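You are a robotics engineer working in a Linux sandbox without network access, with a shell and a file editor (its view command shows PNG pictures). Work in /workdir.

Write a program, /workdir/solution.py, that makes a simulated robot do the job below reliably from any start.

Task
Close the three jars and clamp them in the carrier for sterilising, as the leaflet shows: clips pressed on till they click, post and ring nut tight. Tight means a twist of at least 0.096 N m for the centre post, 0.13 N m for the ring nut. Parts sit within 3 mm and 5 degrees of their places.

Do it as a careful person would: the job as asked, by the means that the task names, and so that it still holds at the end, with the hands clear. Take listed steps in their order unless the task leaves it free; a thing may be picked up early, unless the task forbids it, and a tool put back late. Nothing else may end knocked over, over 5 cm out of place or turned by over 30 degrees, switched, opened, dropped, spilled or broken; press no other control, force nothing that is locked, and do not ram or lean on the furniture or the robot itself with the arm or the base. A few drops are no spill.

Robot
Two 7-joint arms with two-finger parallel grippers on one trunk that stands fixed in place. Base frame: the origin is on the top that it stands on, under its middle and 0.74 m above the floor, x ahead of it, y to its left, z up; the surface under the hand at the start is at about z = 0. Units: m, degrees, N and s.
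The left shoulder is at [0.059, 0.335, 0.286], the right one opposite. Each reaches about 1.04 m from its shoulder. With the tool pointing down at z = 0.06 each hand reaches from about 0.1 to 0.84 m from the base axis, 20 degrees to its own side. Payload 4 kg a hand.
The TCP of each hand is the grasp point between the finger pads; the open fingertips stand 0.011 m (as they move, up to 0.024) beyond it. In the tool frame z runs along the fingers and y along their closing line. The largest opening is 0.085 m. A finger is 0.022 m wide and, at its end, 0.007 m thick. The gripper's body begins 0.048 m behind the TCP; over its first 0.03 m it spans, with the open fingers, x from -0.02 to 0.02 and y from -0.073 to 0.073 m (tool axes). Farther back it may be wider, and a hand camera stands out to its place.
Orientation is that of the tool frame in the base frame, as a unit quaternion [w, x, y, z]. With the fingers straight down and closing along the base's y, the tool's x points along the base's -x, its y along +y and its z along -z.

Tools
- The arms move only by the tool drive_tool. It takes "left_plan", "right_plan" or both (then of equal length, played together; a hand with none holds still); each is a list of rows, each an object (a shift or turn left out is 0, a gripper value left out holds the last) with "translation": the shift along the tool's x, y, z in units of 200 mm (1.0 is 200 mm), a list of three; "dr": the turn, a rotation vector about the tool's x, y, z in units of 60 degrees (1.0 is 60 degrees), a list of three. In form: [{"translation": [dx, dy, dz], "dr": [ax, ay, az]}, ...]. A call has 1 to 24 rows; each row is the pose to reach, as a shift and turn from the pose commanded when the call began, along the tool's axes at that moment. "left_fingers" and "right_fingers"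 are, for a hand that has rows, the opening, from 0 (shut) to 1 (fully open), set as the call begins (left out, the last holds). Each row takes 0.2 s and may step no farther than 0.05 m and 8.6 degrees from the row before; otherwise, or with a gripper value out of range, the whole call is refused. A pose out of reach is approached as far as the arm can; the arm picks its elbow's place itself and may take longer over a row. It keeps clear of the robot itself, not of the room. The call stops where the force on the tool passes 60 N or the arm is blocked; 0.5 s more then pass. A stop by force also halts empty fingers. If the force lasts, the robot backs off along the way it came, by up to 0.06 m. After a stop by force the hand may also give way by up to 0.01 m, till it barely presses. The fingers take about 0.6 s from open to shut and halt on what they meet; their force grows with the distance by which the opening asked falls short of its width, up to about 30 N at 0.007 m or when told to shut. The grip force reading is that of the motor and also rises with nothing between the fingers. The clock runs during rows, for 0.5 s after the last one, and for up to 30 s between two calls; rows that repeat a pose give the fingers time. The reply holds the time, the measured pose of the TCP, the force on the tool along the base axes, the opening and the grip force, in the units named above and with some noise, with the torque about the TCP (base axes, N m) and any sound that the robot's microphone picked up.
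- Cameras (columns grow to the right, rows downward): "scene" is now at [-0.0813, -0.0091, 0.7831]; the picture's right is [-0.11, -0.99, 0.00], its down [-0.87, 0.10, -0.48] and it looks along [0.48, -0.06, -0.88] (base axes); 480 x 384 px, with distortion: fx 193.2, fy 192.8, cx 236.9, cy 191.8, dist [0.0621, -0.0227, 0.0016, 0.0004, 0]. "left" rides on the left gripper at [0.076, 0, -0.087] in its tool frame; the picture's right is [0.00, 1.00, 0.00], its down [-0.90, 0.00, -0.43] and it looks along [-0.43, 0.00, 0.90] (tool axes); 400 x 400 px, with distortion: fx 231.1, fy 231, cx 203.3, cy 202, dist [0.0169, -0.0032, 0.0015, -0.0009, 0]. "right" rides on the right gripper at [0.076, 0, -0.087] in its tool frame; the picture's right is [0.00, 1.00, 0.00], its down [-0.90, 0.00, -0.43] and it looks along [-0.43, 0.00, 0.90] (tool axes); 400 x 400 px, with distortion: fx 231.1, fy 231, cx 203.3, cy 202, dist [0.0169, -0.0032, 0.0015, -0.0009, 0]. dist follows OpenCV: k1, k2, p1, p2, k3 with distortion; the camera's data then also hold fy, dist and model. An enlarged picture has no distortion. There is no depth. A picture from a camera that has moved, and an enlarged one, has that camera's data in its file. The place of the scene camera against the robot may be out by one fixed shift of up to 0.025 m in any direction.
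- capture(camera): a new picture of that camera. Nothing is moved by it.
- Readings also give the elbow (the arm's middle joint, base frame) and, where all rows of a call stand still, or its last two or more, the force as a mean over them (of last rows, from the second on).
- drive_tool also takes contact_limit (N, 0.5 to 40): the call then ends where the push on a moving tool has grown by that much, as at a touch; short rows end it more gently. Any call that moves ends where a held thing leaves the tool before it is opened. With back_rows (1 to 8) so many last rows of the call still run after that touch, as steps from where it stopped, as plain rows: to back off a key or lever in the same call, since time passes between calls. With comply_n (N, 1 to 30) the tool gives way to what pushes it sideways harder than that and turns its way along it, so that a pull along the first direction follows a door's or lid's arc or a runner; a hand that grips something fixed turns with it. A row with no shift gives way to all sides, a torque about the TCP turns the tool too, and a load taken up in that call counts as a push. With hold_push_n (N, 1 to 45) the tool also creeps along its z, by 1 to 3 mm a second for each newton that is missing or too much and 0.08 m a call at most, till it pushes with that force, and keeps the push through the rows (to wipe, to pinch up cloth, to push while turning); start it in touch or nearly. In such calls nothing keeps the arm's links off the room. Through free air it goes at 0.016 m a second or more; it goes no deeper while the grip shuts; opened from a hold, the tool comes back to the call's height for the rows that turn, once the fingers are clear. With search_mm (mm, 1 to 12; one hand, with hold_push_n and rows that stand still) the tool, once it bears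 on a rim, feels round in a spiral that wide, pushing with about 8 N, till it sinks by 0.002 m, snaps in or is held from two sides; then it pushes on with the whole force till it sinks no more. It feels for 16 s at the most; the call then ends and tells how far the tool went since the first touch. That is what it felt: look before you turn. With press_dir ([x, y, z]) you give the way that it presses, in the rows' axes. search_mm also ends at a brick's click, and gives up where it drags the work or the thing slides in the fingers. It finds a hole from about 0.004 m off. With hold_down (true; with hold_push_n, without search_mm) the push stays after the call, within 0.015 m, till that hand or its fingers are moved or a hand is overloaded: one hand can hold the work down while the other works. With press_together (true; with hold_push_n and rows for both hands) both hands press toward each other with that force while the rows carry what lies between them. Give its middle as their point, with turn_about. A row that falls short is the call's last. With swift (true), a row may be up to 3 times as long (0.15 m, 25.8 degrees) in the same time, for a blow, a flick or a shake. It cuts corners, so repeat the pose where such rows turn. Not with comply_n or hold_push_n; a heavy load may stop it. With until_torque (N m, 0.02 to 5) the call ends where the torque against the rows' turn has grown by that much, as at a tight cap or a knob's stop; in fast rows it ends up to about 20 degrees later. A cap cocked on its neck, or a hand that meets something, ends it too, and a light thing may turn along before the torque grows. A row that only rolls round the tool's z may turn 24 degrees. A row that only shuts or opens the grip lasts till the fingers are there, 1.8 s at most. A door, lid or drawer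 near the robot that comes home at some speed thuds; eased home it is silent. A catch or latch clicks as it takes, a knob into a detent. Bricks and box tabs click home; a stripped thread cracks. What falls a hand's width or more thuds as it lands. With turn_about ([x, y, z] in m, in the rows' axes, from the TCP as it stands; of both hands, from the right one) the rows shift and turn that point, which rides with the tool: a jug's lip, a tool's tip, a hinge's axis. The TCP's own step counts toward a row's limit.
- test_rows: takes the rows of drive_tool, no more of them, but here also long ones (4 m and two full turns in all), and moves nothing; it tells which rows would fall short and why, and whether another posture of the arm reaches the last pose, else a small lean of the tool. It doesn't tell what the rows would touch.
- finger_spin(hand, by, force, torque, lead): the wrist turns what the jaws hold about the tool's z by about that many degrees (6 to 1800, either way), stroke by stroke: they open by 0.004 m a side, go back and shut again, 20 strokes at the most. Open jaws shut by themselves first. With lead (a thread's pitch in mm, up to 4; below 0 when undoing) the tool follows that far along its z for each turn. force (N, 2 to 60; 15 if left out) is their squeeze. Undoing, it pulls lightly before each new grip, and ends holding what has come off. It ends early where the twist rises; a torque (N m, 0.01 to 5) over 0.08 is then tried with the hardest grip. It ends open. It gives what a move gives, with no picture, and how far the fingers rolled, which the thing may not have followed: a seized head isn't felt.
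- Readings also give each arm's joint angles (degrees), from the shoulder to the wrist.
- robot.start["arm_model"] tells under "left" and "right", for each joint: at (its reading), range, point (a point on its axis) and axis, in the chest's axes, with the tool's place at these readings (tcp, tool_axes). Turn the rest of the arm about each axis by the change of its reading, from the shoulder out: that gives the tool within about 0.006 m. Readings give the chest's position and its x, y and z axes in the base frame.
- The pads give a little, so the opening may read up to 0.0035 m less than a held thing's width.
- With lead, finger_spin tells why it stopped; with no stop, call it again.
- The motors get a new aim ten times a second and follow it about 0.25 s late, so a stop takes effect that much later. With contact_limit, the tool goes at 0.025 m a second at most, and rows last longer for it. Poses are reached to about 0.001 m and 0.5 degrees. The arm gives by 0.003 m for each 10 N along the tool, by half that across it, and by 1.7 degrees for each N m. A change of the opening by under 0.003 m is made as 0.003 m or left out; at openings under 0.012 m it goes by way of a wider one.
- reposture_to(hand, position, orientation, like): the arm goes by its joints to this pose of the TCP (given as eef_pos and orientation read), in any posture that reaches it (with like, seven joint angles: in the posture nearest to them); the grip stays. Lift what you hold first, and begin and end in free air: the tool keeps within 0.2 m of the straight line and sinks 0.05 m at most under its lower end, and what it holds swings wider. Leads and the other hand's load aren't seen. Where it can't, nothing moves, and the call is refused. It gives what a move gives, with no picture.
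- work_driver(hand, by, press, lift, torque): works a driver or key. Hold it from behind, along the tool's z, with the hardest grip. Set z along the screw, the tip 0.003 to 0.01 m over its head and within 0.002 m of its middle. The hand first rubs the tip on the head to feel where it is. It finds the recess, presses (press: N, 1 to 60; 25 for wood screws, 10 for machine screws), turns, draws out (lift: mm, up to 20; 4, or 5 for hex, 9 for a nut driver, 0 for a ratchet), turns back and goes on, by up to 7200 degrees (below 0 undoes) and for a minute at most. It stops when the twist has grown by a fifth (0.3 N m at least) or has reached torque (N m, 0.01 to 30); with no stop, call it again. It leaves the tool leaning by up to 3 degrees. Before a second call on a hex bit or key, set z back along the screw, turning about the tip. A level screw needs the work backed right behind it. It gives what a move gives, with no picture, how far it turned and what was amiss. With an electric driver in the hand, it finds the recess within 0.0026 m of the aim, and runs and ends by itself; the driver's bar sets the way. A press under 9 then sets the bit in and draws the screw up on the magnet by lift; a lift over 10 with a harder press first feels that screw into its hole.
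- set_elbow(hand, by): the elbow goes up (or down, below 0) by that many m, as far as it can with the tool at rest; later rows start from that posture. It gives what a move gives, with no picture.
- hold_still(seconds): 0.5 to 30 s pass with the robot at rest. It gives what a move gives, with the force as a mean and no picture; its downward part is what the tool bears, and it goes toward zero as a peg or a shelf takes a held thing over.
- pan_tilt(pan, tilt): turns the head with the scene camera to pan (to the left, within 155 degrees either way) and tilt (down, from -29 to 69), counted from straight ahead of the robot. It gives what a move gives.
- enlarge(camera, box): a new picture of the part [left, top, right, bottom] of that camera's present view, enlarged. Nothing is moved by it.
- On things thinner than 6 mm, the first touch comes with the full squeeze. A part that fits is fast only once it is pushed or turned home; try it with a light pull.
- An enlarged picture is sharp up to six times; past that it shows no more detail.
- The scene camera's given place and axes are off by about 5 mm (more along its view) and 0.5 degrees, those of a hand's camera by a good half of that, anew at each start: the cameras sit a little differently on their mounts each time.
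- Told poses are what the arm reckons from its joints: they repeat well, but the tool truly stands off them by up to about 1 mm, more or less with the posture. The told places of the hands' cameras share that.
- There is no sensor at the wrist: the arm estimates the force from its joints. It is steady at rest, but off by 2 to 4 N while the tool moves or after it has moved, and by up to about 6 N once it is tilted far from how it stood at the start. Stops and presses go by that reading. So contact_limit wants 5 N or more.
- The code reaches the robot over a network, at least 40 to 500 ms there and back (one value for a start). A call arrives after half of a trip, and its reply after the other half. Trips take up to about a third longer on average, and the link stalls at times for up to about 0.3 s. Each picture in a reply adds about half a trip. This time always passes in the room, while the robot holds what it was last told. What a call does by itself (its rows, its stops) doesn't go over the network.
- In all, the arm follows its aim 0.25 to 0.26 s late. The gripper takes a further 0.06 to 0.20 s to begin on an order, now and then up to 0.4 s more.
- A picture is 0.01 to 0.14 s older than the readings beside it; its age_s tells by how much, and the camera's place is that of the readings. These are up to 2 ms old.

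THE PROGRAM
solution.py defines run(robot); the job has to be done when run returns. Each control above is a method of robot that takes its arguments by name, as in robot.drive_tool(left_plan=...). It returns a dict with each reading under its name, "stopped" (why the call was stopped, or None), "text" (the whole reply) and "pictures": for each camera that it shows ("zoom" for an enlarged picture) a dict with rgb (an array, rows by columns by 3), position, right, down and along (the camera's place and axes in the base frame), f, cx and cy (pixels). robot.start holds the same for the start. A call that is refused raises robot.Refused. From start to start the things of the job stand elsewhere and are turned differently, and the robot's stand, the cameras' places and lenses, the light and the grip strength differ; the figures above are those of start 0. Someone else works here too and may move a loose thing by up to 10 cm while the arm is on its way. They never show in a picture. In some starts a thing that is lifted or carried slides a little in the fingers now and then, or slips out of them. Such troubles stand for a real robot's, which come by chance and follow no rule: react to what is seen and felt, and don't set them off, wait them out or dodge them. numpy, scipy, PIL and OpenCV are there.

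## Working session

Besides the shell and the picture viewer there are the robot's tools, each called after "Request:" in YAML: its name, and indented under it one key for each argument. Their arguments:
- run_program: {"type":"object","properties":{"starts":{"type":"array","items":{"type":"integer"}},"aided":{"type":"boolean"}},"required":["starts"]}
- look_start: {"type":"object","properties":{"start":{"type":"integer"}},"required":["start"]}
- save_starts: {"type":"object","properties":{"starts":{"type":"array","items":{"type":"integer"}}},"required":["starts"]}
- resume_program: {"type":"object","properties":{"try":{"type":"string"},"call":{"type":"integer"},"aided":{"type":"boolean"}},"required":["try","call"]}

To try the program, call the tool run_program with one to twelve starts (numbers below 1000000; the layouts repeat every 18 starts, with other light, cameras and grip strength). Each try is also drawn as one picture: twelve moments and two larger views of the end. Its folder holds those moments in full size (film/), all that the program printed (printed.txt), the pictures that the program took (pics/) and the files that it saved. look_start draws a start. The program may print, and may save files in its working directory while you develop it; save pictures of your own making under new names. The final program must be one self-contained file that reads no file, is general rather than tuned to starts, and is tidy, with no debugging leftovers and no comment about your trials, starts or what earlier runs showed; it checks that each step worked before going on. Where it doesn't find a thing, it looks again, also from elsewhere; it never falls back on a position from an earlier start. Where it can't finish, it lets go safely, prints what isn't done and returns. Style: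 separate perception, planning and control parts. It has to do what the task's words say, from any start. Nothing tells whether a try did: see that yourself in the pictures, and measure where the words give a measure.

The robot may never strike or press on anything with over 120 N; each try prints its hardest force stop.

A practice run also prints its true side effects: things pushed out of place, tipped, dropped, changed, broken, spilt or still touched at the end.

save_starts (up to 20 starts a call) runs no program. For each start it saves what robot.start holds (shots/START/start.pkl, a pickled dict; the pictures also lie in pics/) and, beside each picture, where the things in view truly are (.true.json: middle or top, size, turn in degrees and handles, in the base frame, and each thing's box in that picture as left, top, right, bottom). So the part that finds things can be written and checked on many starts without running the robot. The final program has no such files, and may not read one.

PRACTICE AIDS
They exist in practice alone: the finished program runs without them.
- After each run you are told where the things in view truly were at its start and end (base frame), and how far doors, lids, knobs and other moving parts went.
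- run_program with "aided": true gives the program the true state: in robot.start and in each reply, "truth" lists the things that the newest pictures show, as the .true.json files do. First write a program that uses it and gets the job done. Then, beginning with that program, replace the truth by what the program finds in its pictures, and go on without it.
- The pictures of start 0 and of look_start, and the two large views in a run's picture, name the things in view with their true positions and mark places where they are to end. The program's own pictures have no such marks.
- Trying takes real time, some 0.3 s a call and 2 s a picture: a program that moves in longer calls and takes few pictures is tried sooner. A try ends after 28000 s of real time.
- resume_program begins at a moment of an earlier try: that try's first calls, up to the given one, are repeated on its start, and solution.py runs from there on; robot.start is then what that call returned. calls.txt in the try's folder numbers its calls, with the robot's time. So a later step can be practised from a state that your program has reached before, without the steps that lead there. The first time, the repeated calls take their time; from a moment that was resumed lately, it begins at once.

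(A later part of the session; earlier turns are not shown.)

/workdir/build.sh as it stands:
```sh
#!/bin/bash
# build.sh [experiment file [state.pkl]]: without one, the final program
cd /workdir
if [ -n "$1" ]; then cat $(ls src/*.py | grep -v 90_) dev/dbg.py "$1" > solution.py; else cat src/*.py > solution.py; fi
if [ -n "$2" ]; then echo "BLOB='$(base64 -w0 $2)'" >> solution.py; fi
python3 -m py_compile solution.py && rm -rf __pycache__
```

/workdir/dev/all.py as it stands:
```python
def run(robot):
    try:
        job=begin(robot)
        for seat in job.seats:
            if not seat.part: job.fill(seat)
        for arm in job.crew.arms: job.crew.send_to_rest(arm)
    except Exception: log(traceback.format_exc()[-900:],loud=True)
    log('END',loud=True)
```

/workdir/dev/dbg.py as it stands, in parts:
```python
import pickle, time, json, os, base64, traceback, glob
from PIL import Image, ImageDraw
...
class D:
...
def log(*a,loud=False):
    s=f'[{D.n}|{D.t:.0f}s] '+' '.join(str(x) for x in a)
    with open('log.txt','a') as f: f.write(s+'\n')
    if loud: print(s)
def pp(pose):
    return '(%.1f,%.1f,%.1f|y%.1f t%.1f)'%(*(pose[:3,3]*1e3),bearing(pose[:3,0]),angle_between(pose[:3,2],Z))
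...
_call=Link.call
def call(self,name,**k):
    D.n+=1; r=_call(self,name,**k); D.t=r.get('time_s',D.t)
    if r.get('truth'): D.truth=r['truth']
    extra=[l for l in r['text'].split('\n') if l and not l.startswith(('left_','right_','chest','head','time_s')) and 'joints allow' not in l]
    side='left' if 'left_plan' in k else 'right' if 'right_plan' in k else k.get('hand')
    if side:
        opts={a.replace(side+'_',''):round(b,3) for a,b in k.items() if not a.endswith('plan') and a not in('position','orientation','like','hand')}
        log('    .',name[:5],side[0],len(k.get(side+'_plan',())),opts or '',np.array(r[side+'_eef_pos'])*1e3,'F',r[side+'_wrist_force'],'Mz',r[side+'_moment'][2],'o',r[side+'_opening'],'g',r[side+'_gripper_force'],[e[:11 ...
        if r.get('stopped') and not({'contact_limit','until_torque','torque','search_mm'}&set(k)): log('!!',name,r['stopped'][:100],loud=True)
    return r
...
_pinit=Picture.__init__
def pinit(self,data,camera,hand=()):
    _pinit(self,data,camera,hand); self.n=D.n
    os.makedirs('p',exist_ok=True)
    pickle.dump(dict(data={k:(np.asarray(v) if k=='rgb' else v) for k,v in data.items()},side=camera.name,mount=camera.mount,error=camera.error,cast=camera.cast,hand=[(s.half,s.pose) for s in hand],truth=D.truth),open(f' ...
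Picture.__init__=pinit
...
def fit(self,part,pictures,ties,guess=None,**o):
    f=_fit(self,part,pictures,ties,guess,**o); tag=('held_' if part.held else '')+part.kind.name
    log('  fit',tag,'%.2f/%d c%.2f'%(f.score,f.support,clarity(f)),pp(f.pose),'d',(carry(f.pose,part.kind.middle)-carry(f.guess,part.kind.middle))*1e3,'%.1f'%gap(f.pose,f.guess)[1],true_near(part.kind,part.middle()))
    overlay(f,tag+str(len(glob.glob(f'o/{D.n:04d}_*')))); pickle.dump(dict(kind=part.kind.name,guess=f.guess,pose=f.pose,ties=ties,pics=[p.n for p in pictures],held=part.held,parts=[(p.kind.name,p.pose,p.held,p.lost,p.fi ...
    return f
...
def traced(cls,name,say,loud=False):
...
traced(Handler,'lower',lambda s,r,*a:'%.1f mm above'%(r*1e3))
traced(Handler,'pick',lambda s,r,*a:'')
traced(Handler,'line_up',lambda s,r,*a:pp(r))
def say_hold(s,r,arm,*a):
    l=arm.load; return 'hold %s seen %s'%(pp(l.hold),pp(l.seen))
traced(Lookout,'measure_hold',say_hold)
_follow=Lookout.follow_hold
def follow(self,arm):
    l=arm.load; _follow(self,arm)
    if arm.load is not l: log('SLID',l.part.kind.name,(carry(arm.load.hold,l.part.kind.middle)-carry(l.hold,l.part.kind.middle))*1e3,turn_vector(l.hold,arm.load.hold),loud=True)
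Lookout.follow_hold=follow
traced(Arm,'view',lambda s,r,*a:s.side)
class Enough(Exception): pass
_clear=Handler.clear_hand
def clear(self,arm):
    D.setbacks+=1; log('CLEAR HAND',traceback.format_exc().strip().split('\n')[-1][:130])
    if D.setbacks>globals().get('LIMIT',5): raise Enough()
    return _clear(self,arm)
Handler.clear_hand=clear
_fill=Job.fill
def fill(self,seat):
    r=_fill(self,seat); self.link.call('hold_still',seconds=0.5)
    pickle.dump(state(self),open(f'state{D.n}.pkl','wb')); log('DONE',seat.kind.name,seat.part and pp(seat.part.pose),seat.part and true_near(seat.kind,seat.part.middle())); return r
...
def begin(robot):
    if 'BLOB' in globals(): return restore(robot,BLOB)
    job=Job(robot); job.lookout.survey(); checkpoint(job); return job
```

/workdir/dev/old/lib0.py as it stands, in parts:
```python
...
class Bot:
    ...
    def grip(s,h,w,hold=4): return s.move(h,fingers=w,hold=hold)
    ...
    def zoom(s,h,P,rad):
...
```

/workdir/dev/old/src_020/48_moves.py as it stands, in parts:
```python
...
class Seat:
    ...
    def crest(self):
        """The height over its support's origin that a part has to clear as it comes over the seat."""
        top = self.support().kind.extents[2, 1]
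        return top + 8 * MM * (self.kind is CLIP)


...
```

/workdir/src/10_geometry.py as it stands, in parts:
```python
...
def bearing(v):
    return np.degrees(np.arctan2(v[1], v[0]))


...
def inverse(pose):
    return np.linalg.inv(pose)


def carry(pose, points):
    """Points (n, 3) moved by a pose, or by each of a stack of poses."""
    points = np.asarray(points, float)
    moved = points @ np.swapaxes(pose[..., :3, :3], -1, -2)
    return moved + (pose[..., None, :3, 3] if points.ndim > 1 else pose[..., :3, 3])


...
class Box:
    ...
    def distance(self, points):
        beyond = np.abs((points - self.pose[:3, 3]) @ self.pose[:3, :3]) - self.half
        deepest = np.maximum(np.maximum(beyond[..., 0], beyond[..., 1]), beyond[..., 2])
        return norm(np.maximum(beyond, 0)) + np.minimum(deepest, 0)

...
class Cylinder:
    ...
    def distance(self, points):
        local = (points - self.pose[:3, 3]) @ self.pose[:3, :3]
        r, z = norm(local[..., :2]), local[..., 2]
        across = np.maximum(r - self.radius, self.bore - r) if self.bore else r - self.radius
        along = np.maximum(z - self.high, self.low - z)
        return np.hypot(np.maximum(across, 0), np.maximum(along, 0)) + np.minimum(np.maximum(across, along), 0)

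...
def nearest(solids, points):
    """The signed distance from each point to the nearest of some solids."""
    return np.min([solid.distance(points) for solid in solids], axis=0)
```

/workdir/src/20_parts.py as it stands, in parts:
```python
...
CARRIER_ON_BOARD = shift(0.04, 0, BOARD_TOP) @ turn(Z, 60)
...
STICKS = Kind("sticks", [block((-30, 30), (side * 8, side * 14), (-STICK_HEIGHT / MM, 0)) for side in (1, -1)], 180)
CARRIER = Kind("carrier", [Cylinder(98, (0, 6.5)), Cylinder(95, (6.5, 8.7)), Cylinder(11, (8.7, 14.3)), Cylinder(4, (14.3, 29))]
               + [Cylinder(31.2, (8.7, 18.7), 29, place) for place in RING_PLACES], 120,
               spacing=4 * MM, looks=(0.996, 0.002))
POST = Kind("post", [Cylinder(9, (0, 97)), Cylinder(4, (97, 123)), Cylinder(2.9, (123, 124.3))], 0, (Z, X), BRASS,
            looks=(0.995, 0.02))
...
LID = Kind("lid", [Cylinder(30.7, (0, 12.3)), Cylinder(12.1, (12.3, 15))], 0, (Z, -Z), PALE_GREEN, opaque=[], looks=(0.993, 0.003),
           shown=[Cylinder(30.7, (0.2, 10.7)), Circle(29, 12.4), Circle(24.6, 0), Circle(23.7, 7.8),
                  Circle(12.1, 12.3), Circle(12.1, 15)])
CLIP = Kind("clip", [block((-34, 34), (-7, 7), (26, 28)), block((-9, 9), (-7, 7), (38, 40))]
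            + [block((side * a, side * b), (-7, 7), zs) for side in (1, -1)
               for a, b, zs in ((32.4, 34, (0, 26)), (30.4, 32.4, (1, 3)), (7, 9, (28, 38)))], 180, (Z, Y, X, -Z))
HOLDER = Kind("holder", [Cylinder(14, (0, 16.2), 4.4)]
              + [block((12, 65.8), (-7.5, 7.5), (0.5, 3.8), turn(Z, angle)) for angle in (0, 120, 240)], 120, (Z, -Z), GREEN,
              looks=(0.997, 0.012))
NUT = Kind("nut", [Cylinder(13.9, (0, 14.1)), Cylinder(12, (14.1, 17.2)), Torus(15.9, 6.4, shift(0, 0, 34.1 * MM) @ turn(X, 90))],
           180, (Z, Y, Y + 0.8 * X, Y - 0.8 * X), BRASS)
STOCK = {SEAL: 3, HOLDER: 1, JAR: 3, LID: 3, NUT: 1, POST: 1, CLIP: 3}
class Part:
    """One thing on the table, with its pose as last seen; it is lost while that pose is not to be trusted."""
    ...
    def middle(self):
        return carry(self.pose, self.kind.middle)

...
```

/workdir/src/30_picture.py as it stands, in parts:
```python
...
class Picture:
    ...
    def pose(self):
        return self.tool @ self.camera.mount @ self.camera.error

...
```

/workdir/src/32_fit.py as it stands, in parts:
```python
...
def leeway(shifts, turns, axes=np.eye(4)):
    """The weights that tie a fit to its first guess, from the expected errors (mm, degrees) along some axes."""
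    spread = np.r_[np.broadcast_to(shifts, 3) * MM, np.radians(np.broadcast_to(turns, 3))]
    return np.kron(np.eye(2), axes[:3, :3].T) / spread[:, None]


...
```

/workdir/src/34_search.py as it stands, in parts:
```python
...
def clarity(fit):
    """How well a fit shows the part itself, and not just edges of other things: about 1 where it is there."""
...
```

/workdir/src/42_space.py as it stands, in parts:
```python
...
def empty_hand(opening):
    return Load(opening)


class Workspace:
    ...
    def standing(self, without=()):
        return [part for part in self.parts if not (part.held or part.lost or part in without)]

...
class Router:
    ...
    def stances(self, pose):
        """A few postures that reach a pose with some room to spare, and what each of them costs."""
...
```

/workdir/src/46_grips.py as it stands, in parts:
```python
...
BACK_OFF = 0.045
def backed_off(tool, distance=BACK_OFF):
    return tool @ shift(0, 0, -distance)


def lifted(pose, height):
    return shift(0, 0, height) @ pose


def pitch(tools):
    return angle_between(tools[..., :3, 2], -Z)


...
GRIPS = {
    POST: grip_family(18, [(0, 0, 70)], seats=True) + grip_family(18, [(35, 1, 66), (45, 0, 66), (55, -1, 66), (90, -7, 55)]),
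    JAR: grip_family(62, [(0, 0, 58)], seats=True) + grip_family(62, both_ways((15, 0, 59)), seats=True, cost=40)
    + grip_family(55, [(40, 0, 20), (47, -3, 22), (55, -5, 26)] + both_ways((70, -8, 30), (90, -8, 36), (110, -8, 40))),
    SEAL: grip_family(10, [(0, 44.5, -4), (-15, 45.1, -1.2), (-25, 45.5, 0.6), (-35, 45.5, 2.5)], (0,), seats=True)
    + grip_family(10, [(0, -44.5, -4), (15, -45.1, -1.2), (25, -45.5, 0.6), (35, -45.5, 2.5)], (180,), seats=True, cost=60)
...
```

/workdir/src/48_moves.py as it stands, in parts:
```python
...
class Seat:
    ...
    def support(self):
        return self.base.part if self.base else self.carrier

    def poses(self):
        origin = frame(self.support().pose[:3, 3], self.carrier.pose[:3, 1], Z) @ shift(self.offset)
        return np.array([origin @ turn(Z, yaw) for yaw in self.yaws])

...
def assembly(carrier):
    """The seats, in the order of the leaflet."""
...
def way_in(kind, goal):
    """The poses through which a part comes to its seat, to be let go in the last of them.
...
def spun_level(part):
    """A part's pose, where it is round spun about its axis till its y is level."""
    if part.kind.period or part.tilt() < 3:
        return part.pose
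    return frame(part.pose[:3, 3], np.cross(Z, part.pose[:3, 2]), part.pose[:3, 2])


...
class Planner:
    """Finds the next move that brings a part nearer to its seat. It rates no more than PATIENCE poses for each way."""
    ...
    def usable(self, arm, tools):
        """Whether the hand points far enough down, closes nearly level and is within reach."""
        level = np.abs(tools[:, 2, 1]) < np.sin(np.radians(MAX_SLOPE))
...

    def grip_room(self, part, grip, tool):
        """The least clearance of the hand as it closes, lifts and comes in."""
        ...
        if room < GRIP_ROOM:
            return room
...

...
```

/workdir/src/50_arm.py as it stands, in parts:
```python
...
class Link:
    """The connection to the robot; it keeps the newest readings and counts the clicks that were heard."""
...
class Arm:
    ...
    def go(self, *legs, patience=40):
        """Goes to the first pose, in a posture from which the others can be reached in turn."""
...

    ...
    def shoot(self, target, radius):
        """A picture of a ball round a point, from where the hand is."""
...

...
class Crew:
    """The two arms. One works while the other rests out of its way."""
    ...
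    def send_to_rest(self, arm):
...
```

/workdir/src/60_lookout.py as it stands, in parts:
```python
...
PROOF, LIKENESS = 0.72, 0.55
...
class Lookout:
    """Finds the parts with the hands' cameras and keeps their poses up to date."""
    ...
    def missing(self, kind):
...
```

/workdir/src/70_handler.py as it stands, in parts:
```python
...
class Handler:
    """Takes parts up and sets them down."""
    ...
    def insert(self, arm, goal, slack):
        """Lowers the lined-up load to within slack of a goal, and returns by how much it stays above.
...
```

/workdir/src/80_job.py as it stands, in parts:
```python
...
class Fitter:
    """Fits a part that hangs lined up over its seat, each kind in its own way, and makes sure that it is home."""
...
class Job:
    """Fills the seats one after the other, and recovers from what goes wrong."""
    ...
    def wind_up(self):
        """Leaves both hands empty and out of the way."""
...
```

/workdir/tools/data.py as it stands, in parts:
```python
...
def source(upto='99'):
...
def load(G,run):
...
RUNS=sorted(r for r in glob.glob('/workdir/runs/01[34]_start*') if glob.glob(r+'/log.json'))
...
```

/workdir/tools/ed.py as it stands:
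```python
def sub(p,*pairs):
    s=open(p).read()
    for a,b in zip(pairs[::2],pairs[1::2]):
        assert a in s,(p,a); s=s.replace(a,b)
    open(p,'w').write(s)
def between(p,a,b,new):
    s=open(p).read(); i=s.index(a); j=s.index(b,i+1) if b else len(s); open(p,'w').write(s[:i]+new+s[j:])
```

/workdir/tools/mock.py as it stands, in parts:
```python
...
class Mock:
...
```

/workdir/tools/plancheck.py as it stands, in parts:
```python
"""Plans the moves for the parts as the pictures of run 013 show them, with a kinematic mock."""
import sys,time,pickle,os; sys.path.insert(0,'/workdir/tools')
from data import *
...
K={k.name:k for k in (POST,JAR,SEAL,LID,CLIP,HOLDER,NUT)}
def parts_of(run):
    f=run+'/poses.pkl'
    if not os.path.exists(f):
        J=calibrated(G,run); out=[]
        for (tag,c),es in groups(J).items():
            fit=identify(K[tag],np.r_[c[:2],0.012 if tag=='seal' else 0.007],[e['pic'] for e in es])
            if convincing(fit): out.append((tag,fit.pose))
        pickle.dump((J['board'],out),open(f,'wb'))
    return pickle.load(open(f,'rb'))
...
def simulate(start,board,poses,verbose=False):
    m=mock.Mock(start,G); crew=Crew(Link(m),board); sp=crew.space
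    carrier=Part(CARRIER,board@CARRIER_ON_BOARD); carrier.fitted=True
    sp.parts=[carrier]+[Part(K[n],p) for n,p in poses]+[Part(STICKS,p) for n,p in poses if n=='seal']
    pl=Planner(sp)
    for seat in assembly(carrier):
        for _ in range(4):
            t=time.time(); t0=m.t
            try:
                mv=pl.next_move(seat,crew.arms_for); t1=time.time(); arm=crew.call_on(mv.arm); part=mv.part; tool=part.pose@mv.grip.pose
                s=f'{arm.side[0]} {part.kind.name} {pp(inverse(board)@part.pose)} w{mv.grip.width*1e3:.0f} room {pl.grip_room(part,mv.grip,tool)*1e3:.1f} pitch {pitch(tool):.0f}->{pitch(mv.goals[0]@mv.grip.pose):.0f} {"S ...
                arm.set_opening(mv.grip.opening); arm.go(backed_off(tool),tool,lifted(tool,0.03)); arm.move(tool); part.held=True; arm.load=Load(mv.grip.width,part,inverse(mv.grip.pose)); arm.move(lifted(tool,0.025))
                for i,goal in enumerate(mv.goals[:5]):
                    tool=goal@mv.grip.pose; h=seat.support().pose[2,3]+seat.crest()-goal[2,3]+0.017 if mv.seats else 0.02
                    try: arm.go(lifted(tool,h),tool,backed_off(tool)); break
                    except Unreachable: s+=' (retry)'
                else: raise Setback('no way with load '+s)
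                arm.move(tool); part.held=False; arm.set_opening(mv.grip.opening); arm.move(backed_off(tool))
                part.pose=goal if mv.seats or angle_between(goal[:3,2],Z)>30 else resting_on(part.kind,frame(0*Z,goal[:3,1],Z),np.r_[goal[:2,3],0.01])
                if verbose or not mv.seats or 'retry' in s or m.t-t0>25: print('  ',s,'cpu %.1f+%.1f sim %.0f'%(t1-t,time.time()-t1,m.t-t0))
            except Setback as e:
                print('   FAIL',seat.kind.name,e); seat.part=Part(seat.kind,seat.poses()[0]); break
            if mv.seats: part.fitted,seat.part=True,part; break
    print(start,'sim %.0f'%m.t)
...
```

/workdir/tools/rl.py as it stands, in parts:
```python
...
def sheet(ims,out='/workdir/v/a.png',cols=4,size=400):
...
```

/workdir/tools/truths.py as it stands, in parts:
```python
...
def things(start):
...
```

```bash
cd /workdir && cat > /tmp/e3.py <<'E'
import sys; sys.path.insert(0,'/workdir/tools')
from ed import *
sub('dev/dbg.py','''def pinit(self,data,camera,hand=()):
    _pinit(self,data,camera,hand); self.n=D.n''','''def pinit(self,data,camera,tool=np.eye(4),hand=()):
    _pinit(self,data,camera,tool,hand); self.n=D.n''',"side=camera.name,","side=D.camera,tool=tool,",
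"    if r.get('truth'): D.truth=r['truth']","    if r.get('truth'): D.truth=r['truth']\n    D.camera=k.get('camera')",
"    D.n+=1; r=_call(self,name,**k); D.t=r.get('time_s',D.t)","""    D.n+=1
    try: r=_call(self,name,**k)
    except Setback as e: log('!! REFUSED',str(e)[:140],loud=True); raise
    D.t=r.get('time_s',D.t)""",
"log('!!',name,r['stopped'][:100],loud=True)","log('!!',name,r['stopped'][:100],loud=True); log('   posture',r[side+'_joint angles'])",
"globals().get('LIMIT',5)","globals().get('LIMIT',9)",
"""def clear(self,arm):
    D.setbacks+=1;""","""def clear(self,arm):
    if not sys.exc_info()[0]: return _clear(self,arm)
    D.setbacks+=1;""",
"import pickle,","import sys, resource, pickle,",
"traced(Handler,'pick',lambda s,r,*a:'')","""traced(Handler,'pick',lambda s,r,*a:'')
traced(Lookout,'search',lambda s,r,scan,places,leans,dis:f'{len(places)} places leans {leans} dismissed {len(dis)} missing {[k.name for k in STOCK if s.missing(k)]}')
traced(Lookout,'find_carrier',lambda s,r,*a:pp(s.carrier.pose))
_tighten=Fitter.tighten
def tighten(stroke,expected):
    L=[]
    def s2(): L.append(stroke()); return L[-1]
    r=_tighten(s2,expected); log('tighten %.0f'%expected,' '.join('%.0f%s'%(a,'!'*b) for a,b in L),r[1],loud=True); return r
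Fitter.tighten=staticmethod(tighten)
_seat=Lookout.check_seat
def check_seat(self,arm,part): log('check_seat'); return _seat(self,arm,part)
Lookout.check_seat=check_seat
_let=Handler.let_go
def let_go(arm,opening):
    part=arm.load.part; _let(arm,opening)
    if part and part.kind in(POST,LID,CLIP,NUT) and part.pose[2,3]>0.02: D.job.lookout.fit(part,[arm.shoot(part.middle(),part.kind.radius+0.01)],leeway(4,6))
Handler.let_go=staticmethod(let_go)
_jinit=Job.__init__
def jinit(self,robot): _jinit(self,robot); D.job=self
Job.__init__=jinit""")
open('dev/all.py','w').write('''def run(robot):
    t0=time.time()
    try:
        job=begin(robot)
        for seat in job.seats:
            if not seat.part: job.fill(seat)
        job.wind_up()
    except Exception: log(traceback.format_exc()[-500:],loud=True)
    log('END real %.0f min cpu %.0f min rss %.0f MB'%((time.time()-t0)/60,time.process_time()/60,resource.getrusage(resource.RUSAGE_SELF).ru_maxrss/1024),loud=True)
''')
sub('tools/plancheck.py',"if convincing(fit)","if clarity(fit)>PROOF","h=seat.support().pose[2,3]+seat.crest()-goal[2,3]+0.017 if mv.seats else 0.02","h=seat.rise+0.016 if mv.seats else 0.02; way=(way_in(part.kind,goal) if mv.seats else [goal])@mv.grip.pose",
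"arm.go(lifted(tool,h),tool,backed_off(tool))","arm.go(lifted(tool,h),*way,backed_off(way[-1]))")
E
python3 /tmp/e3.py && ./build.sh dev/all.py && ls runs/013*/poses.pkl && export OMP_NUM_THREADS=1 && (timeout 500 python3 tools/plancheck.py 18 19 20 21 22 > /tmp/pc1.txt 2>&1 & timeout 500 python3 tools/plancheck.py 23 24 25 26 > /tmp/pc2.txt 2>&1; wait); cut -c1-170 /tmp/pc1.txt /tmp/pc2.txt
```

```text
runs/013_start18/poses.pkl
runs/013_start19/poses.pkl
runs/013_start20/poses.pkl
runs/013_start21/poses.pkl
runs/013_start23/poses.pkl
runs/013_start24/poses.pkl
runs/013_start25/poses.pkl
runs/013_start26/poses.pkl
   r clip (-153,-311,18|y121 t90) w68 room 4.8 pitch 45->45 DOWN (0,-270,10|y-30 t0) cost 251 cpu 1.5+0.6 sim 21
   r clip (68,-261,17|y82 t89) w14 room 3.6 pitch 1->0 DOWN (32,-198,17|y114 t90) cost 470 cpu 4.4+0.1 sim 13
   FAIL clip there is no free way for the right arm
   FAIL clip there is no free way for the right arm
   r nut (-180,48,15|y88 t91) w28 room 7.0 pitch 19->53 DOWN (5,-261,15|y-30 t22) cost 398 cpu 3.4+1.1 sim 19
0 sim 239
   r clip (60,-353,18|y165 t91) w68 room 4.4 pitch 56->35 DOWN (0,-150,10|y-120 t0) cost 236 cpu 2.1+0.2 sim 15
   r clip (-34,-232,18|y14 t89) w14 room 4.5 pitch 15->15 DOWN (-20,-228,17|y84 t90) cost 485 cpu 4.4+0.2 sim 13
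   r clip (-20,-228,17|y84 t90) w68 room 3.5 pitch 45->45 DOWN (0,-270,10|y-30 t0) cost 272 cpu 1.5+0.2 sim 15
   l clip (-102,-320,17|y4 t89) w68 room 3.5 pitch 21->20 DOWN (30,192,17|y84 t90) cost 629 cpu 3.9+2.1 sim 29
   l clip (30,192,17|y84 t90) w68 room 3.5 pitch 35->55 DOWN (-50,190,10|y-60 t0) cost 315 cpu 1.8+0.4 sim 21
   FAIL nut no nut can be reached
1 sim 294
   r clip (-53,-261,17|y-172 t90) w68 room 3.6 pitch 45->45 DOWN (0,-270,10|y-30 t0) cost 298 cpu 1.5+0.5 sim 20
   FAIL clip no clip can be reached
   FAIL clip no clip can be reached
   r nut (-125,130,27|y38 t106) w28 room 13.1 pitch 1->15 DOWN (66,-168,24|y-36 t90) cost 340 cpu 6.4+0.5 sim 16
   r nut (66,-168,24|y-36 t90) w28 room 10.1 pitch 15->53 DOWN (9,-225,15|y-60 t22) cost 372 (retry) cpu 4.6+1.2 sim 17
2 sim 234
   l post (-110,69,11|y-13 t0) w18 room 30.0 pitch 0->0 SEAT (40,0,24|y-15 t0) cost 43 cpu 0.4+3.0 sim 37
   l jar (-132,163,12|y-7 t0) w62 room 30.0 pitch 0->0 SEAT (68,-49,19|y60 t0) cost 84 cpu 0.5+0.8 sim 28
   FAIL lid no lid can be reached
   l clip (-91,-278,17|y-88 t88) w14 room 4.0 pitch 29->28 DOWN (70,188,17|y-96 t90) cost 556 cpu 11.1+1.3 sim 25
   FAIL clip there is no free way for the left arm
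   FAIL clip there is no free way for the left arm
   FAIL clip there is no free way for the left arm
   l nut (-141,33,30|y-90 t121) w28 room 3.3 pitch 47->53 DOWN (-41,155,15|y-60 t22) cost 531 cpu 1.8+2.0 sim 23
3 sim 258
   FAIL clip there is no free way for the left arm
   FAIL clip there is no free way for the left arm
   FAIL clip there is no free way for the left arm
   l nut (-117,10,10|y90 t0) w6 room 3.4 pitch 25->25 DOWN (-50,150,10|y60 t0) cost 149 cpu 1.2+0.2 sim 11
5 sim 189
   l jar (183,174,27|y-0 t88) w55 room 22.1 pitch 2->3 DOWN (15,170,38|y30 t87) cost 327 cpu 9.8+0.2 sim 13
   l jar (15,170,38|y30 t87) w55 room 20.1 pitch 32->55 DOWN (-50,190,10|y-120 t0) cost 137 cpu 2.8+0.3 sim 16
   l jar (-184,152,27|y-172 t87) w55 room 18.8 pitch 23->23 DOWN (-65,170,38|y-150 t87) cost 353 cpu 4.4+0.1 sim 11
   l jar (-65,170,38|y-150 t87) w55 room 19.9 pitch 17->60 DOWN (-93,150,15|y180 t10) cost 197 cpu 2.2+0.2 sim 12
   r lid (-108,-199,10|y8 t0) w61 room 4.0 pitch 35->35 SEAT (68,-49,92|y-15 t0) cost 355 cpu 0.6+2.5 sim 32
   r clip (-47,-296,17|y93 t89) w68 room 3.5 pitch 44->45 DOWN (0,-230,10|y30 t0) cost 380 cpu 1.2+1.4 sim 35
   r clip (36,-355,16|y-90 t90) w14 room 3.8 pitch 20->28 DOWN (8,-288,17|y-156 t90) cost 555 cpu 2.2+0.2 sim 14
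   r clip (8,-288,17|y-156 t90) w68 room 3.5 pitch 55->35 DOWN (0,-270,10|y-30 t0) cost 330 cpu 1.0+1.3 sim 40
   l clip (-128,-322,17|y-126 t88) w14 room 3.6 pitch 29->28 DOWN (-52,170,17|y174 t90) cost 555 cpu 3.5+1.5 sim 27
   l clip (-52,170,17|y174 t90) w68 room 3.5 pitch 55->35 DOWN (50,190,10|y-90 t0) cost 285 cpu 1.4+0.3 sim 17
   l nut (-114,9,10|y90 t0) w6 room 6.3 pitch 25->25 DOWN (0,190,10|y60 t0) cost 167 cpu 1.0+0.2 sim 11
6 sim 427
   l seal (-92,290,18|y180 t0) w10 room 3.0 pitch 25->25 SEAT (68,-49,89|y-60 t0) cost 765 cpu 0.1+1.8 sim 26
   FAIL lid no lid can be reached
   r clip (-0,-290,10|y90 t1) w14 room 8.7 pitch 30->30 DOWN (50,-190,10|y120 t0) cost 122 cpu 1.4+0.1 sim 11
   r clip (67,-305,17|y-169 t90) w68 room 3.2 pitch 45->45 DOWN (50,-270,10|y-30 t0) cost 301 cpu 1.1+0.9 sim 25
   FAIL clip no clip can be reached
   r nut (-174,121,13|y69 t91) w28 room 2.9 pitch 19->53 DOWN (45,-221,15|y30 t22) cost 571 cpu 1.6+1.8 sim 31
   r nut (45,-221,10|y30 t0) w6 room 21.0 pitch 0->0 SEAT (40,0,138|y30 t0) cost 124 cpu 0.5+2.8 sim 30
7 sim 286
   l jar (-118,157,12|y-15 t0) w62 room 30.0 pitch 0->0 SEAT (-17,0,19|y30 t0) cost 75 cpu 0.4+0.4 sim 26
   l jar (177,158,28|y2 t87) w55 room 13.8 pitch 3->3 DOWN (15,170,38|y30 t87) cost 307 cpu 3.6+0.2 sim 12
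   l jar (15,170,38|y30 t87) w55 room 20.6 pitch 40->47 DOWN (50,190,10|y-90 t0) cost 202 cpu 2.3+0.5 sim 19
   r clip (100,-355,18|y165 t90) w18 room 4.6 pitch 0->0 DOWN (38,-246,17|y144 t90) cost 600 cpu 3.8+0.2 sim 13
   r clip (38,-246,17|y144 t90) w68 room 3.5 pitch 45->45 DOWN (50,-230,10|y-30 t0) cost 322 cpu 1.8+0.2 sim 15
   FAIL clip no clip can be reached
   FAIL clip no clip can be reached
   r nut (-170,50,14|y152 t89) w28 room 2.7 pitch 24->53 DOWN (55,-221,15|y-30 t22) cost 582 (retry) cpu 2.5+3.2 sim 36
8 sim 297
```

```bash
cd /workdir && export OMP_NUM_THREADS=1 && python3 - <<'E'
import sys; sys.path.insert(0,'tools')
from plancheck import *
import truths
for run in RUNS:
    s=int(run.split('start')[1]); board,poses=pickle.load(open(run+'/poses.pkl','rb'))
    from collections import Counter
    c=Counter(n for n,_ in poses)
    print(s%18,'missing',{k.name:n-c[k.name] for k,n in STOCK.items() if n!=c[k.name]},[pp(inverse(board)@p) for n,p in poses if n=='clip'])
E
cat tools/truths.py
```

```text
0 missing {} ['(-153,-311,18|y121 t90)', '(-72,-267,17|y-70 t89)', '(68,-261,17|y82 t89)']
1 missing {} ['(-102,-320,17|y4 t89)', '(-34,-232,18|y14 t89)', '(60,-353,18|y165 t91)']
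2 missing {} ['(-135,-351,25|y-108 t117)', '(99,-349,17|y84 t91)', '(-53,-261,17|y-172 t90)']
3 missing {'lid': 1} ['(-53,-342,28|y-38 t118)', '(68,-302,18|y-36 t89)', '(-91,-278,17|y-88 t88)']
5 missing {'clip': 1} ['(-71,-342,20|y-14 t108)', '(45,-307,18|y-39 t89)']
6 missing {} ['(-128,-322,17|y-126 t88)', '(-47,-296,17|y93 t89)', '(36,-355,16|y-90 t90)']
7 missing {} ['(-50,-342,25|y-32 t116)', '(-0,-290,10|y90 t1)', '(67,-305,17|y-169 t90)']
8 missing {} ['(-62,-372,18|y-176 t91)', '(-25,-298,18|y19 t89)', '(100,-355,18|y165 t90)']
"""All things per layout, merged over the pictures of the saved starts."""
import json,glob,numpy as np
def things(start):
    out=[]
    for f in sorted(glob.glob(f'/workdir/shots/{start%18}/pics/*.true.json')):
        for t in json.load(open(f))['things']:
            if not any(o['name']==t['name'] and np.allclose(o['centre'],t['centre'],atol=0.002) for o in out): out.append(t)
    return out
if __name__=='__main__':
    from collections import Counter
    for s in range(18): print(s,dict(Counter(t['name'].split()[-1] for t in things(s))))
```

```bash
cd /workdir && export OMP_NUM_THREADS=1 && cat > tools/pc2.py <<'E'
"""A planning scene in which all seats before a kind are filled."""
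import sys; sys.path.insert(0,'/workdir/tools')
from plancheck import *
np.set_printoptions(precision=1,suppress=True,linewidth=200)
def setup(layout,kind,filled=0,src=None):
    board,poses=src or pickle.load(open(f'/workdir/runs/013_start{18+layout}/poses.pkl','rb'))
    m=mock.Mock(layout,G); crew=Crew(Link(m),board); sp=crew.space
    carrier=Part(CARRIER,board@CARRIER_ON_BOARD); carrier.fitted=True
    sp.parts=[carrier]+[Part(K[n],p) for n,p in poses]+[Part(STICKS,p) for n,p in poses if n=='seal']
    for arm in sorted(crew.arms,key=lambda a:a.side): crew.send_to_rest(arm)
    for seat in assembly(carrier):
        if seat.kind is kind:
            if not filled: return crew,sp,Planner(sp),seat
            filled-=1
        loose=sp.loose(seat.kind)
        if loose and seat.kind is not kind: sp.parts.remove(loose[0])
        seat.part=Part(seat.kind,seat.poses()[0]); seat.part.fitted=True; sp.parts.append(seat.part)
def why(crew,pl,part,grips=None):
    sp=crew.space
    print('part',part.kind.name,pp(inverse(sp.board)@part.pose))
    part.pose=spun_level(part)
    for arm in crew.arms:
        for i,g in enumerate(grips or GRIPS[part.kind]):
            tool=part.pose@g.pose
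            if pitch(tool)<65 and abs(tool[2,1])<0.6:
                room=pl.grip_room(part,g,tool); st=arm.router.stances(tool)
                if room>-0.002: print(' ',arm.side[0],i,'w%.0f pitch %.0f slope %.0f az %.0f room %.1f stances %d'%(g.width*1e3,pitch(tool),np.degrees(np.arcsin(tool[2,1])),bearing(-tool[:3,2]),room*1e3,len(st[0])),'cost %.0f'%st[1].min() if len(st[0]) else '',bool(pl.usable(arm,tool[None])[0]))
E
python3 - <<'E'
import sys; sys.path.insert(0,'tools')
from pc2 import *
for lay in (2,8,7):
    crew,sp,pl,seat=setup(lay,CLIP)
    print('layout',lay,'board',pp(sp.board))
    for part in sp.loose(CLIP):
        if carry(inverse(sp.board),part.middle())[1]<-0.33: why(crew,pl,part)
E
```

```text
layout 2 board (365,-55,0|y0 t0)
part clip (-135,-351,25|y-108 t117)
  l 64 w14 pitch 27 slope 27 az 152 room -1.0 stances 0  False
  l 66 w14 pitch 30 slope 27 az 125 room 2.4 stances 0  False
  l 70 w14 pitch 30 slope -27 az 125 room 2.4 stances 0  False
  r 64 w14 pitch 27 slope 27 az 152 room -1.0 stances 0  False
  r 66 w14 pitch 30 slope 27 az 125 room 2.4 stances 0  False
  r 70 w14 pitch 30 slope -27 az 125 room 2.4 stances 0  False
part clip (99,-349,17|y84 t91)
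layout 8 board (365,-55,0|y0 t0)
part clip (-62,-372,18|y-176 t91)
  l 4 w68 pitch 46 slope 0 az 94 room 1.5 stances 24 cost 0 True
  l 6 w68 pitch 36 slope 0 az 94 room -0.4 stances 24 cost 0 True
  l 8 w68 pitch 21 slope 0 az 95 room -0.4 stances 19 cost 0 True
  l 15 w68 pitch 56 slope -0 az 94 room -0.6 stances 22 cost 0 True
  l 17 w68 pitch 46 slope -0 az 94 room 1.5 stances 24 cost 0 True
  r 4 w68 pitch 46 slope 0 az 94 room 1.5 stances 0  False
  r 6 w68 pitch 36 slope 0 az 94 room -0.4 stances 0  False
  r 8 w68 pitch 21 slope 0 az 95 room -0.4 stances 0  False
  r 15 w68 pitch 56 slope -0 az 94 room -0.6 stances 19 cost 41 True
  r 17 w68 pitch 46 slope -0 az 94 room 1.5 stances 0  False
part clip (100,-355,18|y165 t90)
  l 6 w68 pitch 35 slope 0 az 75 room 0.9 stances 40 cost 0 True
  l 8 w68 pitch 20 slope 0 az 75 room 1.4 stances 0  False
  l 17 w68 pitch 45 slope -0 az 75 room -1.7 stances 40 cost 0 True
  l 19 w68 pitch 35 slope -0 az 75 room 0.9 stances 40 cost 0 True
  l 30 w18 pitch 0 slope 0 az 83 room 4.6 stances 0  False
  l 35 w18 pitch 45 slope -0 az 75 room 0.0 stances 40 cost 0 True
  l 65 w14 pitch 28 slope 0 az 164 room 0.8 stances 40 cost 0 True
  l 71 w14 pitch 28 slope -0 az 164 room 0.8 stances 40 cost 0 True
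  r 6 w68 pitch 35 slope 0 az 75 room 0.9 stances 22 cost 0 True
  r 8 w68 pitch 20 slope 0 az 75 room 1.4 stances 20 cost 0 True
  r 17 w68 pitch 45 slope -0 az 75 room -1.7 stances 22 cost 0 True
  r 19 w68 pitch 35 slope -0 az 75 room 0.9 stances 22 cost 0 True
  r 30 w18 pitch 0 slope 0 az 83 room 4.6 stances 19 cost 64 True
  r 35 w18 pitch 45 slope -0 az 75 room 0.0 stances 23 cost 0 True
  r 65 w14 pitch 28 slope 0 az 164 room 0.8 stances 0  False
  r 71 w14 pitch 28 slope -0 az 164 room 0.8 stances 0  False
layout 7 board (315,-55,0|y0 t0)
part clip (-50,-342,25|y-32 t116)
```

```bash
cd /workdir && export OMP_NUM_THREADS=1 && cat >> tools/pc2.py <<'E'
def limit(sp,part,g,tool):
    out=[]
    for w,tools in ((g.width,[tool,lifted(tool,0.02)]),(g.opening,[backed_off(tool,b) for b in (0,0.015,0.03,BACK_OFF)])):
        load=empty_hand(w); tools=np.array(tools); c=carry(tools,load.corners)
        for i,s in enumerate(sp.furniture+sp.ground):
            d=s.distance(c).min(0)+(0.002 if i>=len(sp.furniture) else -0.002); out.append((d.min(),'f%d/h%d'%(i,d.argmin()//8)))
        for o in sp.standing([part]):
            out.append((nearest(load.solids,carry(inverse(tools)@o.pose,o.kind.surface)).min(),o.kind.name))
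    d,n=min(out); return '%.1f %s'%(d*1e3,n)
E
python3 - <<'E'
import sys; sys.path.insert(0,'tools')
from pc2 import *
for lay in (2,7,3,5):
    crew,sp,pl,seat=setup(lay,CLIP)
    for part in sp.loose(CLIP):
        m=carry(inverse(sp.board),part.middle())
        if m[1]<-0.335:
            print('layout',lay,pp(inverse(sp.board)@part.pose),m*1e3,'axes',part.pose[:3,:3].T.round(2).tolist())
            R=[]
            for i,g in enumerate(GRIPS[CLIP]):
                tool=part.pose@g.pose
                if pitch(tool)<65 and abs(tool[2,1])<0.6: R.append((pl.grip_room(part,g,tool),i,g,tool))
            for r,i,g,tool in sorted(R,key=lambda r:-r[0])[:7]:
                print('  ',i,'w%.0f pitch %.0f slope %.0f az %.0f camaz %.0f'%(g.width*1e3,pitch(tool),np.degrees(np.arcsin(tool[2,1])),bearing(-tool[:3,2]),bearing(tool[:3,0])),limit(sp,part,g,tool))
E
python3 - <<'E'
import sys; sys.path.insert(0,'/workdir/tools')
from data import *
G=source('89')
from PIL import Image
ims=[]
for s in (20,25,21,26):
    J=json.load(open(f'/workdir/runs/013_start{s}/log.json')); files=sorted(glob.glob(f'/workdir/runs/013_start{s}/pics/*zoom.png'))
    c=[(e['truth']['centre'][1],f) for f,e in zip(files,J['log']) if e.get('tag')=='clip' and 'truth' in e]
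    c.sort(); ims+=[c[0][1],c[2][1]]
from rl import sheet
sheet(ims,cols=4,size=330)
E
```

```text
layout 2 (-135,-351,25|y-108 t117) [-150.9 -343.8   16. ] axes [[-0.31, -0.93, -0.2], [-0.49, -0.03, 0.87], [-0.81, 0.37, -0.45]]
   70 w14 pitch 30 slope -27 az 125 camaz -121 0.5 f13/h5
   66 w14 pitch 30 slope 27 az 125 camaz 59 0.5 f13/h11
   64 w14 pitch 27 slope 27 az 152 camaz 65 -1.0 f4/h2
   68 w14 pitch 27 slope -27 az 152 camaz -115 -2.2 f4/h3
   65 w14 pitch 48 slope 27 az -142 camaz 87 -23.2 f4/h10
   71 w14 pitch 48 slope -27 az -142 camaz -93 -23.2 f4/h16
   19 w68 pitch 63 slope -12 az 168 camaz -40 -21.3 f4/h6
layout 2 (99,-349,17|y84 t91) [ 118.7 -351.2   16.1] axes [[0.1, 0.95, 0.28], [-0.01, -0.28, 0.96], [0.99, -0.1, -0.02]]
   71 w14 pitch 12 slope -1 az 78 camaz 85 -5.8 f3/h2
   62 w14 pitch 16 slope 1 az -91 camaz -96 -17.9 f3/h14
   67 w14 pitch 16 slope -1 az -91 camaz 84 -17.9 f3/h8
   69 w14 pitch 2 slope -1 az -50 camaz 84 -17.6 f3/h1
   65 w14 pitch 12 slope 1 az 78 camaz -95 -16.8 f3/h4
   63 w14 pitch 2 slope 1 az -50 camaz -96 -17.9 f3/h3
   66 w14 pitch 44 slope 1 az -94 camaz -97 -17.9 f3/h11
layout 7 (-50,-342,25|y-32 t116) [ -61.3 -355.9   16.8] axes [[0.83, -0.53, -0.2], [-0.09, -0.47, 0.88], [-0.56, -0.71, -0.43]]
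   66 w14 pitch 30 slope 26 az -160 camaz 135 -21.7 f4/h1
   70 w14 pitch 30 slope -26 az -160 camaz -45 -21.7 f4/h1
   30 w18 pitch 28 slope 11 az -100 camaz -128 -18.0 f3/h11
   37 w18 pitch 28 slope -11 az -100 camaz 52 -18.0 f3/h5
   19 w68 pitch 62 slope -11 az -116 camaz 38 -17.4 f3/h14
   67 w14 pitch 28 slope -26 az -100 camaz -32 -17.8 f3/h5
   8 w68 pitch 47 slope 11 az -112 camaz -134 -17.8 f3/h8
layout 3 (-53,-342,28|y-38 t118) [ -65.8 -354.6   18.4] axes [[0.77, -0.59, -0.23], [-0.13, -0.51, 0.85], [-0.62, -0.62, -0.47]]
   65 w14 pitch 50 slope 28 az -71 camaz 159 -17.8 f3/h7
   71 w14 pitch 50 slope -28 az -71 camaz -21 -17.8 f3/h13
   66 w14 pitch 31 slope 28 az -160 camaz 129 -23.1 f4/h0
   70 w14 pitch 31 slope -28 az -160 camaz -51 -23.1 f4/h0
   12 w68 pitch 16 slope 13 az -72 camaz -130 -18.0 f3/h14
   25 w68 pitch 16 slope -13 az -72 camaz 50 -18.0 f3/h8
   68 w14 pitch 28 slope -28 az -134 camaz -45 -22.3 f4/h2
layout 5 (-71,-342,20|y-14 t108) [ -76.6 -359.9   14.1] axes [[0.96, -0.25, -0.08], [-0.0, -0.31, 0.95], [-0.26, -0.92, -0.3]]
   12 w68 pitch 5 slope 5 az 13 camaz -104 -16.1 f3/h1
   25 w68 pitch 5 slope -5 az 13 camaz 76 -17.3 f3/h2
   10 w68 pitch 18 slope 5 az -90 camaz -106 -17.3 f3/h0
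   23 w68 pitch 18 slope -5 az -90 camaz 74 -17.3 f3/h0
   35 w18 pitch 63 slope -5 az -102 camaz 67 -17.9 f3/h12
   67 w14 pitch 18 slope -18 az -90 camaz -14 -18.0 f3/h16
   30 w18 pitch 18 slope 5 az -90 camaz -106 -17.8 f3/h9
```

View /workdir/v/a.png

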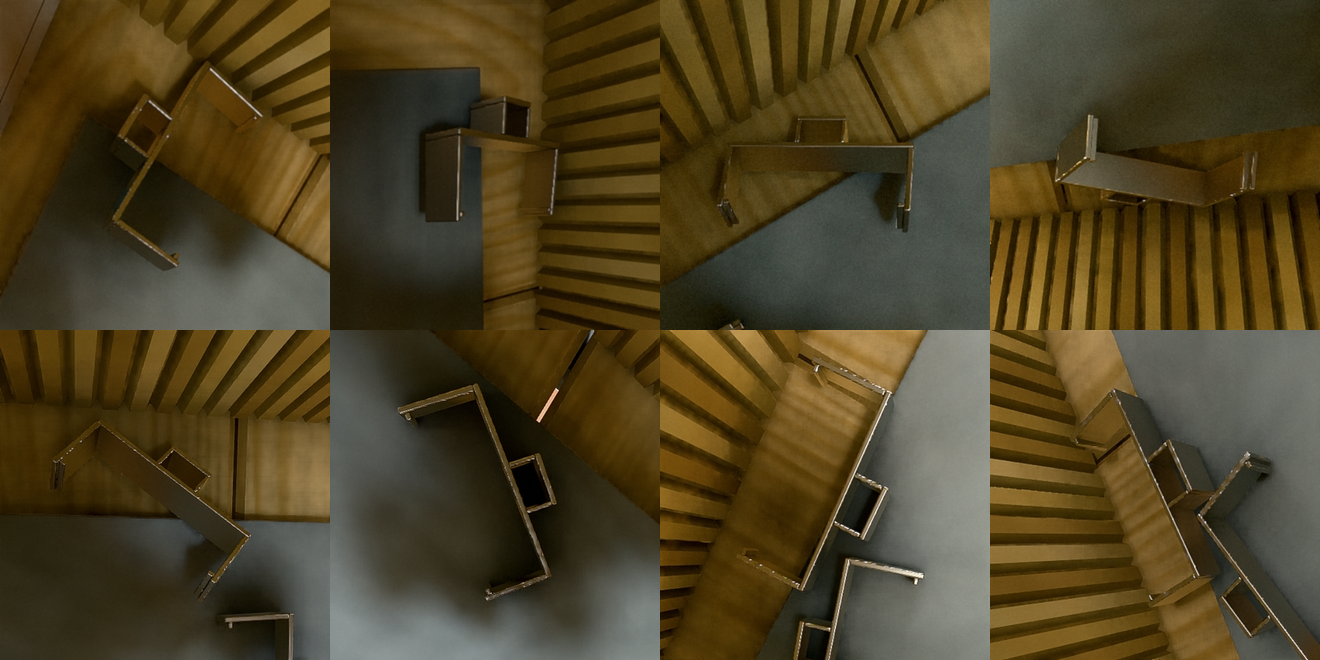

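```bash
cd /workdir && export OMP_NUM_THREADS=1 && python3 - <<'E'
import sys; sys.path.insert(0,'tools')
from pc2 import *
def show(crew,sp,pl,part,n=6):
    print(part.kind.name,pp(inverse(sp.board)@part.pose),carry(inverse(sp.board),part.middle())*1e3,'axes',part.pose[:3,:3].T.round(2).tolist())
    R=[]; part.pose=spun_level(part)
    for i,g in enumerate(GRIPS[part.kind]):
        tool=part.pose@g.pose
        if pitch(tool)<60 and abs(tool[2,1])<0.5: R.append((pl.grip_room(part,g,tool),i,g,tool))
    for r,i,g,tool in sorted(R,key=lambda r:-r[0])[:n]:
        print('  ',i,'w%.0f pitch %.0f slope %.0f az %.0f camaz %.0f'%(g.width*1e3,pitch(tool),np.degrees(np.arcsin(tool[2,1])),bearing(-tool[:3,2]),bearing(tool[:3,0])),limit(sp,part,g,tool),[len(a.router.stances(tool)[0]) for a in crew.arms])
crew,sp,pl,seat=setup(1,NUT); show(crew,sp,pl,sp.loose(NUT)[0])
crew,sp,pl,seat=setup(7,LID)
for p in sp.loose(LID): show(crew,sp,pl,p,4)
print([ (p.kind.name,pp(inverse(sp.board)@p.pose)) for p in sp.loose(HOLDER,CLIP)])
import truths
for s in range(9,18):
    T=truths.things(s); c=[t for t in T if 'base' in t['name']][0]['centre']; b=np.array([c[0]-0.04,c[1],0])
    print(s,b[:2]*1e3,' '.join('%s(%.0f,%.0f,%.0f t%d)'%(t['name'].split()[-1],*((np.array(t['centre'])-b)*1e3),t['tilt']) for t in T if t['name'].split()[-1] in('clip','nut') or (t.get('tilt',0)>3 and t['name'].split()[-1] in K)))
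E
```

```text
nut (-107,9,28|y151 t106) [-94.5  31.8  20.1] axes [[-0.87, 0.49, -0.01], [0.13, 0.25, 0.96], [0.47, 0.84, -0.28]]
   161 w28 pitch 20 slope -20 az 150 camaz -114 5.9 f14/h5 [22, 18]
   52 w28 pitch 20 slope 20 az 150 camaz 66 5.9 f14/h11 [22, 18]
   157 w28 pitch 37 slope -20 az 95 camaz -125 1.0 f14/h5 [0, 18]
   48 w28 pitch 37 slope 20 az 95 camaz 55 1.0 f14/h11 [0, 18]
   159 w28 pitch 26 slope -20 az 114 camaz -119 1.1 f14/h5 [8, 18]
   50 w28 pitch 26 slope 20 az 114 camaz 61 1.1 f14/h11 [8, 18]
lid (-150,-199,9|y-18 t19) [-152.3 -198.7   16.2] axes [[0.91, -0.29, 0.31], [0.27, 0.96, 0.1], [-0.33, -0.0, 0.94]]
   24 w61 pitch 34 slope 0 az -179 camaz 1 9.4 f14/h5 [0, 0]
   121 w61 pitch 34 slope 0 az -179 camaz -179 9.4 f14/h11 [0, 0]
   43 w61 pitch 13 slope 9 az 77 camaz 28 8.5 f13/h11 [0, 0]
   106 w61 pitch 13 slope 9 az -76 camaz 153 8.5 f13/h11 [0, 0]
lid (-0,-186,9|y-12 t0) [  -0.4 -186.3   16.6] axes [[0.98, -0.21, 0.0], [0.21, 0.98, -0.0], [-0.0, 0.0, 1.0]]
   8 w61 pitch 0 slope 0 az 107 camaz -72 3.6 f14/h11 [23, 0]
   20 w61 pitch 0 slope -0 az 107 camaz 108 3.6 f14/h5 [22, 0]
   7 w61 pitch 0 slope -0 az 107 camaz -87 3.6 f14/h5 [19, 0]
   19 w61 pitch 0 slope 0 az 107 camaz 93 3.6 f14/h11 [19, 0]
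lid (96,-186,9|y-3 t0) [  95.7 -186.3   16.4] axes [[1.0, -0.05, -0.0], [0.05, 1.0, -0.01], [0.0, 0.01, 1.0]]
   6 w61 pitch 0 slope 0 az 80 camaz -93 3.3 f14/h11 [35, 21]
   18 w61 pitch 0 slope -0 az 80 camaz 87 3.3 f14/h5 [35, 21]
   5 w61 pitch 0 slope -0 az 80 camaz -108 3.3 f14/h5 [41, 21]
   17 w61 pitch 0 slope 0 az 80 camaz 72 3.3 f14/h11 [41, 21]
[('clip', '(-50,-342,25|y-32 t116)'), ('clip', '(-0,-290,10|y90 t1)'), ('clip', '(67,-305,17|y-169 t90)'), ('holder', '(-100,-77,10|y0 t0)')]Traceback (most recent call last):
  File "<stdin>", line 17, in <module>
IndexError: list index out of range
```

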